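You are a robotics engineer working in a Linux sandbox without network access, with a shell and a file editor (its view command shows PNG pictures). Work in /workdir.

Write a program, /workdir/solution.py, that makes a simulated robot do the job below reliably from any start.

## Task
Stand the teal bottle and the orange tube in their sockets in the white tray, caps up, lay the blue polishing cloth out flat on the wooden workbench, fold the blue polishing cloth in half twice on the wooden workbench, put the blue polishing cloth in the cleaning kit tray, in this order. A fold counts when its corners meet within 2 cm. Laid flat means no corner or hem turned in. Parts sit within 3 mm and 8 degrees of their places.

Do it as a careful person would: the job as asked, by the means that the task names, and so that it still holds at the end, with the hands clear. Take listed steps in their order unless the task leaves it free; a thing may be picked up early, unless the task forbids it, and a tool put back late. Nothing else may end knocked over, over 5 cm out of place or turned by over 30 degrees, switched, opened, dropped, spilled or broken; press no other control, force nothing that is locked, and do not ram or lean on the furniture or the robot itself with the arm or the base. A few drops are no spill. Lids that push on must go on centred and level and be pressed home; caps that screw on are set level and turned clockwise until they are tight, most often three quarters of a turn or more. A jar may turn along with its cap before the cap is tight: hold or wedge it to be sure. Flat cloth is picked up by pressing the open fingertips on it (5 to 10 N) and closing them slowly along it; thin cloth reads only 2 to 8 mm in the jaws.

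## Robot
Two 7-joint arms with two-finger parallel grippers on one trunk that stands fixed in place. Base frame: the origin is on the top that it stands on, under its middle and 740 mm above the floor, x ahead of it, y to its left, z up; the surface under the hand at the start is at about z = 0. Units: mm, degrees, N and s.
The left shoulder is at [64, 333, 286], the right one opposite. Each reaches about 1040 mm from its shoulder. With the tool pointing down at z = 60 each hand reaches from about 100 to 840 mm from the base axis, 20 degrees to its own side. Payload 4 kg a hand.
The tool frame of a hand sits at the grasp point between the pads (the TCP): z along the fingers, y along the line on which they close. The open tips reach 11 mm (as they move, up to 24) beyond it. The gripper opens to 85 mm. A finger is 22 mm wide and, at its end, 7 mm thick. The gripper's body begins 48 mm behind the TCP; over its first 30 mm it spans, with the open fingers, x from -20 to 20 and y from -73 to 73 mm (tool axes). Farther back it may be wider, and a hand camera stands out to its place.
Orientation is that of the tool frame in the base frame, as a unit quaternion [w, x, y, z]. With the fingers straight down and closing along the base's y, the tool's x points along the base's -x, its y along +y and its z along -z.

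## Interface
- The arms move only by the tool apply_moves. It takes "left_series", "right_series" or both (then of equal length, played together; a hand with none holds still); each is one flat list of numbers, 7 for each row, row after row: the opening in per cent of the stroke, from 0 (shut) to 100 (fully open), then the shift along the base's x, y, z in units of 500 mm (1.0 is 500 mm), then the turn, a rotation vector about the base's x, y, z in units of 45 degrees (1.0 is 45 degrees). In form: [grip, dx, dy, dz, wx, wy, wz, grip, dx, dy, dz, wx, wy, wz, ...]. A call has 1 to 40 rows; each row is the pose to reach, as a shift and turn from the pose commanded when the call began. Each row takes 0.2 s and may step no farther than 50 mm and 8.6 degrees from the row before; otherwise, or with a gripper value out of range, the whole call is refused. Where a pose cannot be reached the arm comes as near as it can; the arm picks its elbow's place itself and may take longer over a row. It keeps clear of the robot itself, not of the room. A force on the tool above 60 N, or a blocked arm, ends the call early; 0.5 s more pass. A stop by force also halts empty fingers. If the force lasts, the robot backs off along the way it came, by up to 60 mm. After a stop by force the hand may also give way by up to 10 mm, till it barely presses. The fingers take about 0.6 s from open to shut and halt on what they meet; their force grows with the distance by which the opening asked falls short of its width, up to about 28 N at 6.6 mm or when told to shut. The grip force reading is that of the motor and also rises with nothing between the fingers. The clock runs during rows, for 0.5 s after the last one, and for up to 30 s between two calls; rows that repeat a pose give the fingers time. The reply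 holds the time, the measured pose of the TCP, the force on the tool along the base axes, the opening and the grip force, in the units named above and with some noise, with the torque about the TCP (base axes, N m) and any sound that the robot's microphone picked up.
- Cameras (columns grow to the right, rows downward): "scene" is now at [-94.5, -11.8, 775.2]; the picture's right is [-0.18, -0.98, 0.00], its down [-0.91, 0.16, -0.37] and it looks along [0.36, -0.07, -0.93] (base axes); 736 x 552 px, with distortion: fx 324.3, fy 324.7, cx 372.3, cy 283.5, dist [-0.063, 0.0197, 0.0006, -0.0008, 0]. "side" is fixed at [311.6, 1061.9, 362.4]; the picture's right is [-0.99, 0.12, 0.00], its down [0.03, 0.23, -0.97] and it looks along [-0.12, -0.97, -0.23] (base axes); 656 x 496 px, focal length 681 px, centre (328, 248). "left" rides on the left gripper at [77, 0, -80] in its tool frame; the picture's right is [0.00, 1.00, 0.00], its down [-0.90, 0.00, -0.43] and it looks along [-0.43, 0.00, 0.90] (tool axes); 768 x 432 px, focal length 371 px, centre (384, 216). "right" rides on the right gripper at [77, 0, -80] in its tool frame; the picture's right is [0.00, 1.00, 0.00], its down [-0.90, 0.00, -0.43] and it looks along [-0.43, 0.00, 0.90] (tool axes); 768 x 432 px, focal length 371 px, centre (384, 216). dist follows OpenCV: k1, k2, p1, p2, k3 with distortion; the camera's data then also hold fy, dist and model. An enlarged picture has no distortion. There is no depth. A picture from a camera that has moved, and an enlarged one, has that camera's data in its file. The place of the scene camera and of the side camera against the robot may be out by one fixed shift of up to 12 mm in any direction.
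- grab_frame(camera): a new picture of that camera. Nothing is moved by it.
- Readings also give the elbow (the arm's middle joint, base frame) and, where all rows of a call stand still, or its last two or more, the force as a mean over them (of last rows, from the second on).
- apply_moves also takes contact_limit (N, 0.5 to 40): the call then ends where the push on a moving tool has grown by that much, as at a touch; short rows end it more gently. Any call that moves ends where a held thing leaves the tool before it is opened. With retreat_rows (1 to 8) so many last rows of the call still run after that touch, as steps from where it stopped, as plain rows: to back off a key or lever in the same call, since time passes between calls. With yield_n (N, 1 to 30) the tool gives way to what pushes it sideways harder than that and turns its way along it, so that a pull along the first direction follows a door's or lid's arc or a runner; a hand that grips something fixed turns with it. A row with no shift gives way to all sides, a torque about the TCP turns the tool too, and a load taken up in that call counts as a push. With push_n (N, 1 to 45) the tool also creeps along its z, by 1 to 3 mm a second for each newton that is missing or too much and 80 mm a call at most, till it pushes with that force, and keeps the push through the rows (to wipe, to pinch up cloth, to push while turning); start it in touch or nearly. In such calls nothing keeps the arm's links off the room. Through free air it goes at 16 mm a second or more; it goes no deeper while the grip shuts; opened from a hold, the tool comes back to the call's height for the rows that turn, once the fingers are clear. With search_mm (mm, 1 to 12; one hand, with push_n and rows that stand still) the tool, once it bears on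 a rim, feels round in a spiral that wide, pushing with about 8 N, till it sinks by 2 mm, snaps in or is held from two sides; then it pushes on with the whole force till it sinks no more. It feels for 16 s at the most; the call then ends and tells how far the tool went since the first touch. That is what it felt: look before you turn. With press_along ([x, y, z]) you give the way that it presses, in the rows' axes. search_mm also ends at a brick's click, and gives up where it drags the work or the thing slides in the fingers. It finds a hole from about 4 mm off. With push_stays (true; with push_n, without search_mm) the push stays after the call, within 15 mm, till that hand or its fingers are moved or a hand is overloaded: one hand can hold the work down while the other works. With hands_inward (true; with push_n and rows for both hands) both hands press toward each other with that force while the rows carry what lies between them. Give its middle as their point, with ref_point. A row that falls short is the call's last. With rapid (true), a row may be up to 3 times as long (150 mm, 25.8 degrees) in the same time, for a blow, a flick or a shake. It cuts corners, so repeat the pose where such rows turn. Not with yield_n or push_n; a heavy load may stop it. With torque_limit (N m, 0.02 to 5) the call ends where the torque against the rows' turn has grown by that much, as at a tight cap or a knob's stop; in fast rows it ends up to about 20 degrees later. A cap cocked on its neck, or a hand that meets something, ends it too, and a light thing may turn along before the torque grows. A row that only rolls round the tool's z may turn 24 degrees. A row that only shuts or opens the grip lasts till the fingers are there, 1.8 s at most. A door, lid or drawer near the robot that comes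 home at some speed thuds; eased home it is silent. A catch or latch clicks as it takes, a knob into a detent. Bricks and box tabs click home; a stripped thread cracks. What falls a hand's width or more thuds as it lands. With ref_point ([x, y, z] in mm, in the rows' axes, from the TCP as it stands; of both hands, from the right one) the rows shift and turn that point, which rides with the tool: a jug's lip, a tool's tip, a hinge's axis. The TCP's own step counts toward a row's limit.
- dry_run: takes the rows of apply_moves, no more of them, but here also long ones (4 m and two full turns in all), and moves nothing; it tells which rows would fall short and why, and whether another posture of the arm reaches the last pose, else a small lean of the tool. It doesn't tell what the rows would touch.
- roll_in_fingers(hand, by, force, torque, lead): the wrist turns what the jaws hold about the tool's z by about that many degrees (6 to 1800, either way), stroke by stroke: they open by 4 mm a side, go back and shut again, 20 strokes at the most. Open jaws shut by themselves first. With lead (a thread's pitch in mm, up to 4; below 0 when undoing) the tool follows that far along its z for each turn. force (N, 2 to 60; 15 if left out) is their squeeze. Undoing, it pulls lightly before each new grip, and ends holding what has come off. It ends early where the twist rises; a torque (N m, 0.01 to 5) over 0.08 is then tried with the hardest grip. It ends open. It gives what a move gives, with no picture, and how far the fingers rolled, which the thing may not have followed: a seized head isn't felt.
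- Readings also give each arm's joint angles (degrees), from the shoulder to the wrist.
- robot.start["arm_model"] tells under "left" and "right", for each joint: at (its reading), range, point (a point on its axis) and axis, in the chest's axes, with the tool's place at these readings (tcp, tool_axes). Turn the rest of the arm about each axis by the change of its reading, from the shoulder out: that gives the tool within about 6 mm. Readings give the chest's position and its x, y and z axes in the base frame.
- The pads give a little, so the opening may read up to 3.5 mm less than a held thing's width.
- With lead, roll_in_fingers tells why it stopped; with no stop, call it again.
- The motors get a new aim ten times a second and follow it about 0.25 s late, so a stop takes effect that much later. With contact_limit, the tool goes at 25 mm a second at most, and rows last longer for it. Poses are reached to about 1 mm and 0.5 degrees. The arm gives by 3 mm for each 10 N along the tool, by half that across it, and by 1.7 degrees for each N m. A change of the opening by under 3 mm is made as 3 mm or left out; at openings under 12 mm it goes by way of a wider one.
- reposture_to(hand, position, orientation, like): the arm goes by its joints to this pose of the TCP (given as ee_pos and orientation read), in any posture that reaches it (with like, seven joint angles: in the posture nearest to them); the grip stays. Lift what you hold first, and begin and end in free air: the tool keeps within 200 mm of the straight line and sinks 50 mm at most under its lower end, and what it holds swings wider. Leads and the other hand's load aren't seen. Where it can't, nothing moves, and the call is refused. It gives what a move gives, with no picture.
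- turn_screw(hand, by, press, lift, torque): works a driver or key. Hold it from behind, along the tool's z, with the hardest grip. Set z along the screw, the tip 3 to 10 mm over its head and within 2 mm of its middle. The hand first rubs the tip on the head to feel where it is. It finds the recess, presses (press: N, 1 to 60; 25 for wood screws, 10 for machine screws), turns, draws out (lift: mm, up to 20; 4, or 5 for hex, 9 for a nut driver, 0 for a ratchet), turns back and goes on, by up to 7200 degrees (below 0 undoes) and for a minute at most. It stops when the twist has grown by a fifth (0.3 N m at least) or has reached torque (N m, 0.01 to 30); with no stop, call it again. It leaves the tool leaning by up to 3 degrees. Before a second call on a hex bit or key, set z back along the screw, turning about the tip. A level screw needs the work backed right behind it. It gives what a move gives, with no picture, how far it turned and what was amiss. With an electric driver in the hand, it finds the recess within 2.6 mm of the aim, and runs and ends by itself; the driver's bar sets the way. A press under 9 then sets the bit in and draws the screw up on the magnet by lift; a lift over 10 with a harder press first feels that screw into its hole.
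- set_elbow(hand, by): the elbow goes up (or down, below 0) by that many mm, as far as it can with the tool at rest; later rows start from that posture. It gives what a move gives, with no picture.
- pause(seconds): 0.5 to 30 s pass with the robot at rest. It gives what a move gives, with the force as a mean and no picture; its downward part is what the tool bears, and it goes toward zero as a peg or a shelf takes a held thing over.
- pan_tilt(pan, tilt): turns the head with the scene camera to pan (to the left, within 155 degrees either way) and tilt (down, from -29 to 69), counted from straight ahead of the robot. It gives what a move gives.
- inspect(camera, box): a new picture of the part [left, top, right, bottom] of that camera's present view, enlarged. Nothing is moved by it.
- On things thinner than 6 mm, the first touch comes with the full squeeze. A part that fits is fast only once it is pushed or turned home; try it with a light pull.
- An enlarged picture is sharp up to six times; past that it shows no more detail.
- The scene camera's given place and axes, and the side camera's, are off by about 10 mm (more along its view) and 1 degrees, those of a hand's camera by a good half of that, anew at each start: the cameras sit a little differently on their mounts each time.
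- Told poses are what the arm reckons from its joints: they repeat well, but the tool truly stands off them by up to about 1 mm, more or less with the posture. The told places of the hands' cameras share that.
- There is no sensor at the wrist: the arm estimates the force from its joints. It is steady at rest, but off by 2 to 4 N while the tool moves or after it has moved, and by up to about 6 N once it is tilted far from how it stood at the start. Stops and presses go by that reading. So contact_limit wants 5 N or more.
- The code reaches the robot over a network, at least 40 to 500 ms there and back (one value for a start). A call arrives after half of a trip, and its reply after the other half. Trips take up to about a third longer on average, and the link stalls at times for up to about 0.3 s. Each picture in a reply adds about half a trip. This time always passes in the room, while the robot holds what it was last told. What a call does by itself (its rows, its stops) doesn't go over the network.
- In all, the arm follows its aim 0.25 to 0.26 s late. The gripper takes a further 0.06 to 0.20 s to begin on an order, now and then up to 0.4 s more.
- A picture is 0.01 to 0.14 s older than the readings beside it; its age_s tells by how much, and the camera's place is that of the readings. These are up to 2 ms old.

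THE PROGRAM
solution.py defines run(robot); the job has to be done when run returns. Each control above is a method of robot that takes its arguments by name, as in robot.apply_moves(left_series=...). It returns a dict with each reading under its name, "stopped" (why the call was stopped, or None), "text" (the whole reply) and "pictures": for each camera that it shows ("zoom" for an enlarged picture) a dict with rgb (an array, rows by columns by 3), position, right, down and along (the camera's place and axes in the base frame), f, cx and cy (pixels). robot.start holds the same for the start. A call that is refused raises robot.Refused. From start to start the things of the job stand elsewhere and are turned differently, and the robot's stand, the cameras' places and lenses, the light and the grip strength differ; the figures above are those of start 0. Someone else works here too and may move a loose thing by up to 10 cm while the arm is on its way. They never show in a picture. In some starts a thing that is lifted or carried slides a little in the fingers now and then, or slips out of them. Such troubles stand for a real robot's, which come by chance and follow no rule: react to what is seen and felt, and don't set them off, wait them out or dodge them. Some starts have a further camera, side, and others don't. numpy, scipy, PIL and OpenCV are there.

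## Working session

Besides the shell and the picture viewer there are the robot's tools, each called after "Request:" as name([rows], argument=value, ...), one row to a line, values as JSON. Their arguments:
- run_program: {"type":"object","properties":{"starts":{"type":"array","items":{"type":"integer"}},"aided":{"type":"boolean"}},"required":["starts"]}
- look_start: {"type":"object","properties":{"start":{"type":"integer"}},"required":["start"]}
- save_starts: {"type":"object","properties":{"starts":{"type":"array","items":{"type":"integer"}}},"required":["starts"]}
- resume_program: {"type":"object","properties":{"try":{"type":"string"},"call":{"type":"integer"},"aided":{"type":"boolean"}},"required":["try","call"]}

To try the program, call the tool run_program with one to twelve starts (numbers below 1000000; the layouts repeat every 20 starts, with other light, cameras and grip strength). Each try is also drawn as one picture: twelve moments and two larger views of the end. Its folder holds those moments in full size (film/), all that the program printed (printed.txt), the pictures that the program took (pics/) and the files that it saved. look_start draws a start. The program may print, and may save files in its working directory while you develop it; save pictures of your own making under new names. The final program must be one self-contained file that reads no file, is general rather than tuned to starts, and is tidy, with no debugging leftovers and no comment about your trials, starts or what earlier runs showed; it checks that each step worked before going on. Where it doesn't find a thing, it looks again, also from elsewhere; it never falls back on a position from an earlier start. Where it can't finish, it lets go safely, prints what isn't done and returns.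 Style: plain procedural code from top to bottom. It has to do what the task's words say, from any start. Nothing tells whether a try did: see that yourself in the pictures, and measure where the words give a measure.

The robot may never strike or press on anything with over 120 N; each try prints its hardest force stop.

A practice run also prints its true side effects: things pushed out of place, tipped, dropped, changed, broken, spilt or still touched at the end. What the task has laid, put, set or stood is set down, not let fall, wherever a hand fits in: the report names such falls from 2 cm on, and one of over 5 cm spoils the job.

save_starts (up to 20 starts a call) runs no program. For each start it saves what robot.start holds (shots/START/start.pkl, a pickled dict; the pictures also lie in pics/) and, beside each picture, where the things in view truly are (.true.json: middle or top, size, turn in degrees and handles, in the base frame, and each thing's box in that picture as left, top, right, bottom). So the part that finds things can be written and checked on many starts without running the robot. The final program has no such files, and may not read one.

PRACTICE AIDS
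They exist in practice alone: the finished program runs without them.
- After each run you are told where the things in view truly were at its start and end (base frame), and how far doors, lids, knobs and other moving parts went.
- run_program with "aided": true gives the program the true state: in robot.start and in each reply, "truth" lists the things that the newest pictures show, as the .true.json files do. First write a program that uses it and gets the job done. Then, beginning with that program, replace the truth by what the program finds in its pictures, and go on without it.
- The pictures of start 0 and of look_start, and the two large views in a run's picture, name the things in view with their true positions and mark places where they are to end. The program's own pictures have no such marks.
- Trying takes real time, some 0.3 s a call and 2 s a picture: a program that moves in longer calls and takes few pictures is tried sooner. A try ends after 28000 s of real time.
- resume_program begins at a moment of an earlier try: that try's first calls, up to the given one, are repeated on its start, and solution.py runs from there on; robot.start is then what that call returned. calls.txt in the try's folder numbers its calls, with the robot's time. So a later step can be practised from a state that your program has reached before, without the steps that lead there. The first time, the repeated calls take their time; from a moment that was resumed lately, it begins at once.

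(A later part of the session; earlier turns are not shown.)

View /workdir/v/a.png

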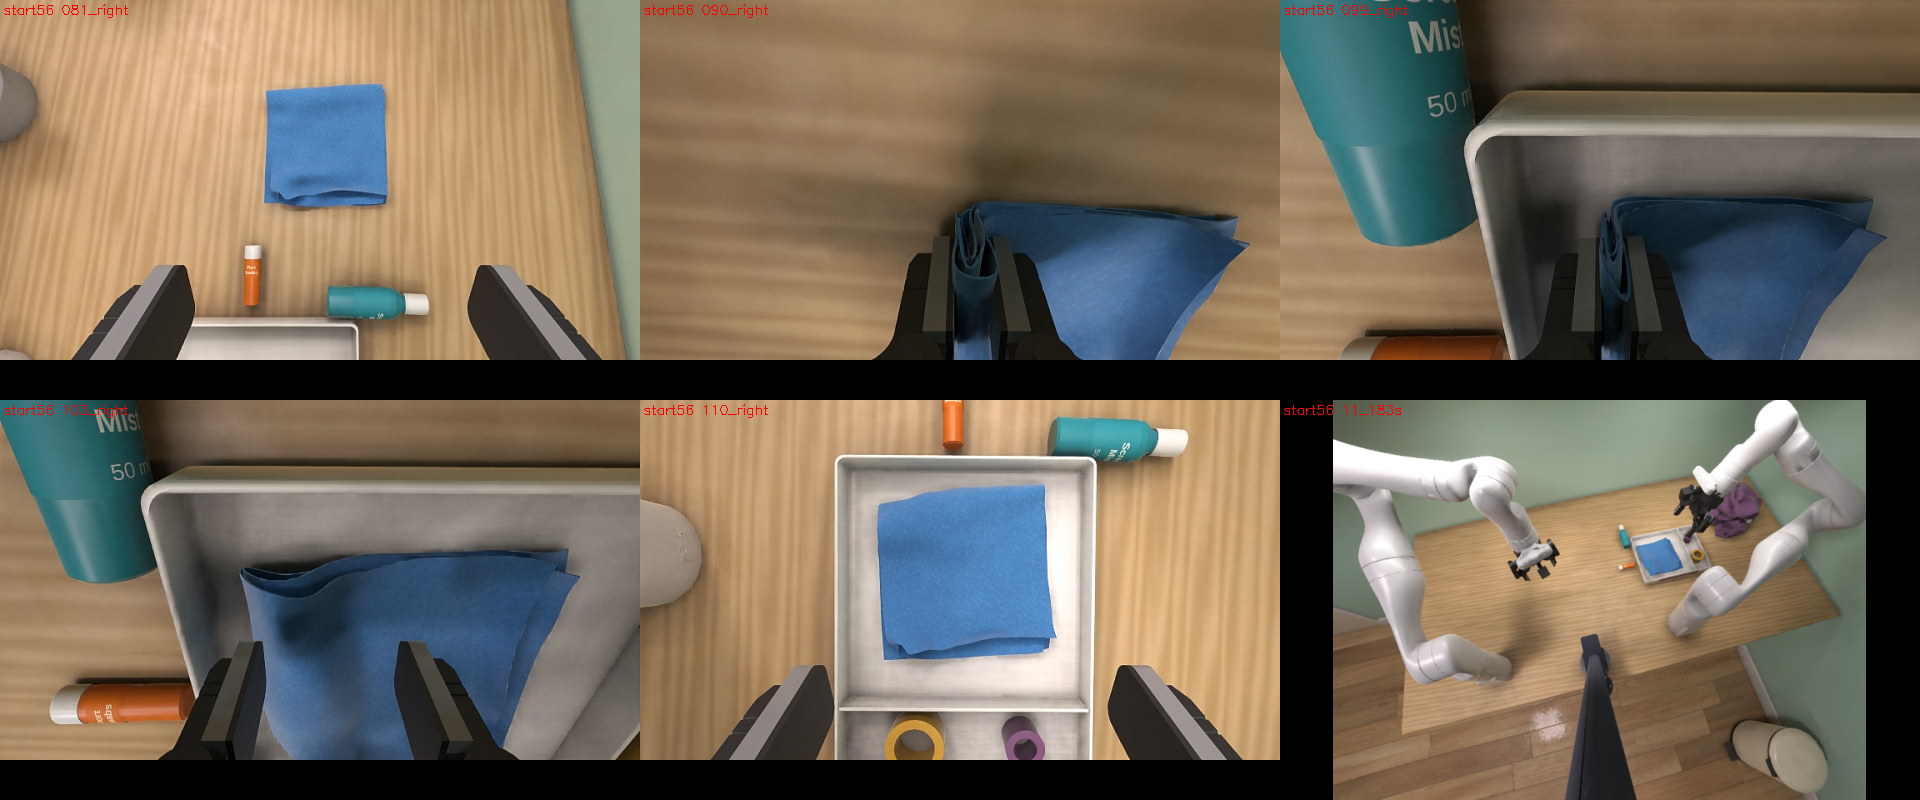

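```bash
cd /workdir; cat t/fake7.py; echo ------; cat t/fake8.py; for d in runs/04[0-3]_*; do echo "$(basename $d) $(grep -E '^shape' $d/log.txt | sed 's/shape//; s/wall.*//' | tr -d '\n' | tr -s ' ') $(grep -E '^flat' $d/log.txt | sed 's/.*open/open/')"; done
```

```text
import sys,os,glob,json,cv2; sys.path.insert(0,'/workdir/t')
from fake import *
k=int(sys.argv[1]); off=np.array({3:(0,50),17:(-50,-50)}.get(k%20,(0,0)),float); st=G['state']
f=Fake(k,[[[296,162,13],[296,162,13],[296,162,13],[296,162,13]]]*2)
def poly(P):
    P=np.array(P,float); return np.vstack([np.linspace(P[i],P[(i+1)%len(P)],int(np.linalg.norm(P[i]-P[(i+1)%len(P)])),endpoint=False) for i in range(len(P))])
def sq(x0,x1,y0,y1): return poly([[x1,y1],[x0,y1],[x0,y0],[x1,y0]])
def survey():
    st['tray']=dict(middle=off+[340,-385],axis=np.array([0,1.]),length=272,width=212); st['sockets']={'teal':np.r_[off+[299.5,-487],27.5],'orange':np.r_[off+[389.3,-487],27.5]}
    G['view_from'](np.r_[off+[345,-487],0],-115,-5,250)
G["quick_survey"]=G["survey_tray"]=survey; G['unmoved']=lambda *a:True
def wall(v): st['wall']=738+off[0]
G['see_wall']=wall
crumple=poly(np.array([[431,176],[385,154],[300,170],[290,120],[340,-20],[385,-76],[440,-28],[470,90]])+off)
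stage=[0]
for i,n in enumerate(('spread','fold_once','fold_again','put_away')):
    def wrapd(fn=G[n],i=i,n=n):
        def g(o):
            t=f.t; r=fn(o); stage[0]=i+1; st.update(crease=r[0]-60 if i==1 else st.get('crease',0)); print('==',n,round(f.t-t)); return r
        return g
    G[n]=wrapd()
def see(v,z=2):
    y=G['work_middle'](); x=st.get('crease',350)
    return [crumple,sq(280,570,y-140,y+150),sq(x-5,x+122,y-140,y+150),sq(x-5,x+128,y-145,y),sq(270,410,-425,-285)+off][stage[0]]
G['see_cloth']=see
_be=G['best_elbow']
def be(h,q,poses):
    r=_be(h,q,poses)
    if len(sys.argv)>2 and (r[0] or r[1]<len(poses)):
        for g in poses:
            q=G['follow'](h,q,g)
            if G['room'](h,q)<0: print('     binds',h,np.round(q),np.round(G['forward'](h,q)[2][[3,5]]).tolist()); break
    return r
G['best_elbow']=be
if len(sys.argv)>2: G['print']=print
if 'spread2d' in G: G['spread2d']=lambda:25
G['run'](f)
print('END',round(f.t),f.worst,'rep',open('log.txt').read().count('reposture'),'elbows',open('log.txt').read().count('elbow'),'troubles',open('log.txt').read().count('Working'))
------
import sys,os; sys.path.insert(0,'/workdir/t')
from fake import *
st=G['state']; rng=np.random.default_rng(int(sys.argv[1])); out=[]
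G['print']=lambda *a: out.append(' '.join(map(str,a))) if not str(a[0]).startswith(' ') else None
class F2(Fake):
    def reposture_to(s,hand,like,**k):
        q0=G['joints'](hand); P=[G['forward'](hand,q0+t*(np.array(like)-q0)) for t in np.linspace(0,1,21)]
        if s.t>20:
            z=min(min(p[2],(p+r@G['CAMERA'])[2]) for p,r,_,_ in P); el=max(x[2][[3,5],2].max() for x in P); wx=max(x[2][[3,5],0].max() for x in P)
            a,b=P[0][0],P[-1][0]; dev=max(np.linalg.norm(p-a-np.clip((p-a)@(b-a)/max((b-a)@(b-a),1),0,1)*(b-a)) for p,_,_,_ in P)
            s.R.append((z,el,wx-st['wall'],dev,np.abs(like-q0).max(),min(x[2][3,2] for x in P)))
        s.setq(hand,np.array(like)); return s.rep(1+np.abs(like-q0).max()/20)
    def apply_moves(s,**kw):
        r=super().apply_moves(**kw)
        if 'right_series' in kw and kw['right_series'][-7]==0: r['right_finger_gap']=s.now['right_finger_gap']=s.width
        return r
RR=[]
for n in range(int(sys.argv[2])):
    k=rng.choice([41,43,57]); off=np.array({3:(0,50),17:(-50,-50)}.get(k%20,(0,0)),float)
    f=F2(k,[[[296,162,13]]*4]*2); f.R=[]; st.pop('gain',0); G['begin'](f); G['lower_elbows'](); f.t=25; f.R=[]
    st['tray']=dict(middle=off+[340,-385],axis=np.array([0,1.]),length=272,width=212); st['sockets']={'teal':np.r_[off+[299.5,-487],27.5],'orange':np.r_[off+[389.3,-487],27.5]}
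    st['wall']=715+off[0]
    G['view_from'](np.r_[off+[345,-487],0],-115,-5,250)
    wild=n%2; out.clear(); desc=[]
    for c,xy,h,rad,L in (('orange',(330,-205),90,9.3,51),('teal',(rng.uniform(420,480),-197),rng.uniform(-22,22),16,87)):
        xy=off+xy+(rng.uniform(-90,90,2) if wild else 0); xy[0]=min(xy[0],620+off[0]); h=rng.uniform(-180,180) if wild else h
        part=dict(colour=c,middle=xy,capped=True,axis=G['toward'](h),radius=rad,length=L,floor=0.); part['floor']=4.*(G['clear_of_tray'](xy[None])<0); cur=[part]; f.width=2*rad; done=[0]
        G['see_part']=lambda v,c:cur[0]; G['still_there']=lambda p:True; G['see_tray']=lambda v:dict(st['tray'],view=v)
        if 'o' not in G: G['o']=G['lay_aside'],G['seat_part']
        G['grip_mark']=lambda c:np.zeros(432,bool)
        G.setdefault('o_roll',G['roll_part'])
        def roll(p): G['o_roll'](p); cur[0]=dict(p,middle=p['middle']+30*G['unit']((G['compartment']() if p['floor'] else G['spare_place'](p)['middle'])-p['middle'])); desc.append('rolled')
        G['roll_part']=roll
        def lay(g,*a): G['o'][0](g,*a); cur[0]=G['spare_place'](part); desc.append('relaid')
        def seat(g,s): G['o'][1](g,s); done[0]=1
        G['lay_aside'],G['seat_part'],G['stands']=lay,seat,lambda v,c:done[0]
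        desc.append('%s %s %d'%(c,np.round(xy),h))
        try: G['stand_part'](c)
        except G['Trouble'] as e: out.append('FAIL '+str(e))
    RR+=f.R
    print(k,desc,'t%d'%(f.t-25),f.worst,len(f.R),set(x for x in out if not x.startswith('left')))
R=np.array(RR); print('min z',R[:,0].min(),'max el',R[:,1].max(),'wall',R[:,2].max(),'dev',np.sort(R[:,3])[-4:],'dq',R[:,4].mean(),R[:,4].max(),'min el',R[:,5].min())
040_start24  
040_start41  [289. 289. 290. 292.] 21 [299. 146. 290. 147.] 9 [149. 149. 145. 145.] 4  open 0.96 top 12.0
040_start42  [285. 287. 288. 291.] 17 [292. 145. 293. 146.] 15 [147. 150. 148. 144.] 16  open 0.96 top 15.0
040_start43  [288. 291. 288. 288.] 11 [306. 148. 289. 144.] 11 [157. 149. 143. 152.] 9  open 0.97 top 13.0
040_start45  [288. 291. 288. 290.] 9 [302. 146. 294. 146.] 9 [160. 148. 145. 151.] 8  open 0.97 top 10.0
040_start46  [288. 288. 288. 290.] 12 [297. 144. 293. 146.] 9 [149. 148. 146. 147.] 6 [165. 147. 149. 132.] 16  open 0.97 top 15.0
040_start48  [288. 288. 287. 291.] 13 [296. 146. 293. 145.] 10 [150. 148. 145. 149.] 5  open 0.96 top 15.0
040_start49  [287. 287. 286. 291.] 12 [298. 145. 289. 144.] 12 [149. 148. 149. 144.] 4  open 0.97 top 16.0
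040_start52  [286. 285. 287. 295.] 9 [297. 144. 288. 147.] 12 [153. 149. 142. 152.] 12  open 0.96 top 14.0
040_start55  
040_start56  [288. 287. 287. 292.] 11 [296. 145. 288. 147.] 8 [147. 147. 153. 157.] 13  open 0.96 top 14.0
040_start57  [286. 288. 288. 291.] 9 [296. 143. 290. 148.] 10 [150. 147. 150. 148.] 6  open 0.97 top 15.0
041_start24  
041_start41  [288. 292. 292. 289.] 18 [301. 146. 295. 145.] 8 [147. 147. 152. 152.] 8 [131. 149. 116. 153.] 9  open 0.96 top 12.0
041_start42  [286. 285. 287. 292.] 16 [298. 144. 292. 146.] 7 [155. 147. 145. 153.] 12 [126. 147. 125. 150.] 16  open 0.97 top 14.0
041_start43  [292. 290. 285. 289.] 12 [307. 143. 292. 151.] 12 [159. 152. 166. 152.] 11 [140. 149. 110. 153.] 7  open 0.97 top 12.0
041_start45  [286. 288. 289. 292.] 11 [299. 144. 292. 146.] 9 [148. 149. 155. 152.] 12 [137. 145. 122. 156.] 10  open 0.96 top 15.0
041_start46  [286. 289. 289. 290.] 11 [299. 146. 288. 146.] 8 [151. 145. 147. 147.] 5 [126. 151. 121. 147.] 12  open 0.97 top 14.0
041_start48  [287. 288. 289. 293.] 9 [296. 145. 292. 146.] 7 [148. 146. 147. 154.] 4 [133. 148. 138. 154.] 7  open 0.97 top 15.0
041_start49  [285. 284. 286. 293.] 13 [297. 144. 288. 146.] 8 [168. 148. 150. 148.] 13  open 0.96 top 14.0
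041_start52  [289. 289. 286. 293.] 10 [298. 144. 288. 147.] 9 [160. 151. 154. 142.] 6  open 0.97 top 15.0
041_start55  
041_start56  [286. 287. 289. 292.] 11 [298. 145. 293. 148.] 8 [157. 146. 145. 160.] 11 [141. 173. 133. 121.] 23  open 0.97 top 12.0
041_start57  [287. 286. 289. 292.] 11 [298. 145. 289. 146.] 7 [142. 148. 152. 146.] 5 [134. 145. 122. 147.] 6  open 0.96 top 15.0
042_start41  [287. 292. 291. 291.] 11 [300. 147. 290. 147.] 8 [156. 147. 150. 148.] 7  open 0.97 top 12.0
042_start42  [287. 286. 287. 292.] 19 [298. 145. 291. 146.] 7 [151. 148. 148. 145.] 3 [157. 164. 110. 123.] 14  open 0.97 top 14.0
042_start45  [288. 287. 288. 294.] 10 [298. 145. 293. 147.] 7 [154. 148. 147. 148.] 7 [129. 149. 120. 146.] 5  open 0.97 top 15.0
042_start46  [290. 292. 286. 288.] 12 [300. 145. 292. 146.] 8 [157. 149. 142. 148.] 7 [133. 149. 128. 144.] 12  open 0.97 top 15.0
042_start48  [287. 289. 290. 291.] 12 [301. 145. 288. 148.] 10 [151. 148. 148. 149.] 6 [136. 150. 120. 143.] 4  open 0.96 top 15.0
042_start49  [285. 286. 288. 292.] 10 [297. 143. 291. 146.] 7 [155. 146. 144. 158.] 16  open 0.96 top 16.0
042_start50  [286. 288. 288. 292.] 17 [297. 146. 288. 146.] 7 [148. 148. 148. 149.] 5 [144. 170. 111. 131.] 13  open 0.97 top 15.0
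042_start51  [285. 285. 285. 292.] 10 [297. 145. 288. 148.] 8 [150. 146. 152. 153.] 11 [130. 142. 141. 139.] 8  open 0.96 top 14.0
042_start52  [287. 289. 287. 292.] 13 [297. 145. 289. 147.] 11 [149. 149. 151. 145.] 4 [163. 155. 114. 139.] 13  open 0.97 top 15.0
042_start56  [288. 289. 288. 292.] 9 [301. 146. 292. 148.] 8 [156. 147. 145. 152.] 9 [131. 146. 137. 151.] 8  open 0.97 top 12.0
042_start57  [284. 287. 290. 292.] 9 [297. 145. 288. 147.] 8 [149. 147. 149. 151.] 5  open 0.96 top 14.0
042_start58  [288. 289. 287. 291.] 11 [300. 144. 291. 148.] 9 [158. 148. 144. 154.] 11 [132. 148. 103. 157.] 12  open 0.97 top 14.0
043_start41  [285. 289. 290. 291.] 10 [297. 148. 290. 147.] 7 [153. 150. 148. 146.] 4  open 0.97 top 12.0
043_start42  [284. 287. 289. 292.] 16 [295. 144. 292. 146.] 7 [148. 146. 149. 154.] 11 [144. 144. 147. 152.] 13  open 0.97 top 15.0
043_start45  [288. 287. 289. 293.] 12 [299. 144. 293. 147.] 8 [153. 147. 148. 149.] 8 [142. 145. 118. 154.] 9  open 0.97 top 14.0
043_start46  [287. 289. 288. 289.] 10 [298. 144. 292. 146.] 8 [156. 149. 143. 144.] 5 [141. 149. 128. 147.] 9  open 0.97 top 12.0
043_start48  [286. 292. 290. 290.] 12 [299. 146. 289. 147.] 8 [151. 147. 151. 147.] 6 [134. 148. 150. 152.] 6  open 0.97 top 13.0
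043_start49  [286. 286. 288. 292.] 11 [299. 144. 289. 147.] 8 [153. 148. 148. 146.] 5 [111. 156. 155. 139.] 8  open 0.97 top 14.0
043_start50  [285. 288. 288. 292.] 17 [296. 144. 292. 146.] 6 [149. 147. 148. 148.] 7 [145. 142. 146. 151.] 6  open 0.96 top 15.0
043_start51  [284. 287. 287. 291.] 10 [294. 145. 288. 147.] 8 [148. 146. 149. 150.] 4  open 0.97 top 15.0
043_start52  [285. 287. 288. 293.] 8 [300. 145. 288. 148.] 8 [147. 147. 151. 146.] 3  open 0.96 top 15.0
043_start56  [290. 288. 288. 290.] 11 [303. 144. 291. 149.] 9 [157. 148. 146. 147.] 5 [150. 145. 140. 149.] 6  open 0.97 top 14.0
043_start57  [287. 287. 289. 292.] 11 [297. 145. 288. 147.] 8 [152. 146. 145. 148.] 7 [144. 143. 139. 147.] 5  open 0.97 top 14.0
043_start58  [288. 287. 286. 292.] 11 [297. 143. 292. 147.] 7 [153. 149. 148. 146.] 6 [143. 143. 141. 159.] 16  open 0.97 top 14.0
```

```bash
cd /workdir; cat t/ov2.py; for d in runs/043_*; do grep -E '^flat' $d/log.txt; done; ls runs/043_start42/pics | grep right.png | tr '\n' ' '; grep -n grab runs/043_start42/calls.txt | head -8
```

```text
import sys
exec(open('/workdir/t/lib.py').read())
# usage: ov2.py cx cy half step cols run:pic ...
cx,cy,half,step,cols=map(float,sys.argv[1:6]); ims=[]
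for a in sys.argv[6:]:
    d,n=a.split(':'); d='/workdir/runs/'+d; F=run_dir(d)
    for m in n.split(','):
        f=[x for x in F if x.endswith('/%03d_right.png'%int(m))][0]
        rgb,_=overhead(load(f),(cx,cy),half,2,step); im=np.ascontiguousarray((np.clip(rgb[::-1,::-1]*1.25,0,1)*255).astype(np.uint8))
        cv2.putText(im,a.split(':')[0][-2:]+':'+m,(4,16),0,0.55,(255,255,255),1); ims.append(im)
show(ims,int(cols))
flat 292 199 3 283 -94 6 564 -108 11 568 174 1 sides 277 293 281 282 open 0.97 top 12.0
flat 297 204 1 282 -90 1 563 -107 11 570 176 1 sides 274 294 282 283 open 0.97 top 15.0
flat 306 211 1 283 -83 5 566 -110 1 577 174 1 sides 274 295 284 284 open 0.97 top 14.0
flat 292 192 2 286 -101 6 569 -109 1 574 170 1 sides 283 293 283 279 open 0.97 top 12.0
flat 291 198 1 283 -95 6 562 -110 11 569 175 1 sides 279 293 279 285 open 0.97 top 13.0
flat 306 212 1 283 -82 5 564 -108 11 576 175 1 sides 273 295 282 283 open 0.97 top 14.0
flat 297 204 1 282 -89 1 565 -108 9 570 175 2 sides 275 293 284 283 open 0.96 top 15.0
flat 296 203 2 283 -90 5 566 -108 1 571 177 2 sides 276 293 284 285 open 0.97 top 15.0
flat 295 203 1 283 -90 5 568 -107 1 570 178 1 sides 276 293 286 285 open 0.96 top 15.0
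flat 306 202 1 288 -90 7 573 -112 1 577 170 2 sides 273 293 286 282 open 0.97 top 14.0
flat 305 196 1 283 -95 7 565 -125 2 575 160 1 sides 272 292 284 285 open 0.97 top 14.0
flat 306 211 5 286 -81 6 569 -108 1 580 176 2 sides 276 293 284 284 open 0.97 top 14.0
000_right.png 017_right.png 020_right.png 040_right.png 043_right.png 047_right.png 059_right.png 064_right.png 081_right.png 085_right.png 089_right.png 095_right.png 098_right.png 101_right.png 110_right.png 13:13 43.3 s grab_frame
15:15 47.5 s grab_frame
30:30 84.3 s grab_frame
32:32 87.8 s grab_frame
35:35 93.9 s grab_frame
44:44 111.7 s grab_frame
48:48 118.8 s grab_frame
62:62 150.8 s grab_frame
```

```bash
cd /workdir; A=""; for d in runs/043_*; do n=$(ls $d/pics | grep right.png | sed -n 4p | cut -c1-3); A="$A $(basename $d):$((10#$n))"; done; echo $A; python3 t/ov2.py 430 48 185 0.8 4 $A
```

```text
043_start41:37 043_start42:40 043_start45:40 043_start46:40 043_start48:38 043_start49:38 043_start50:40 043_start51:37 043_start52:39 043_start56:39 043_start57:42 043_start58:38
```

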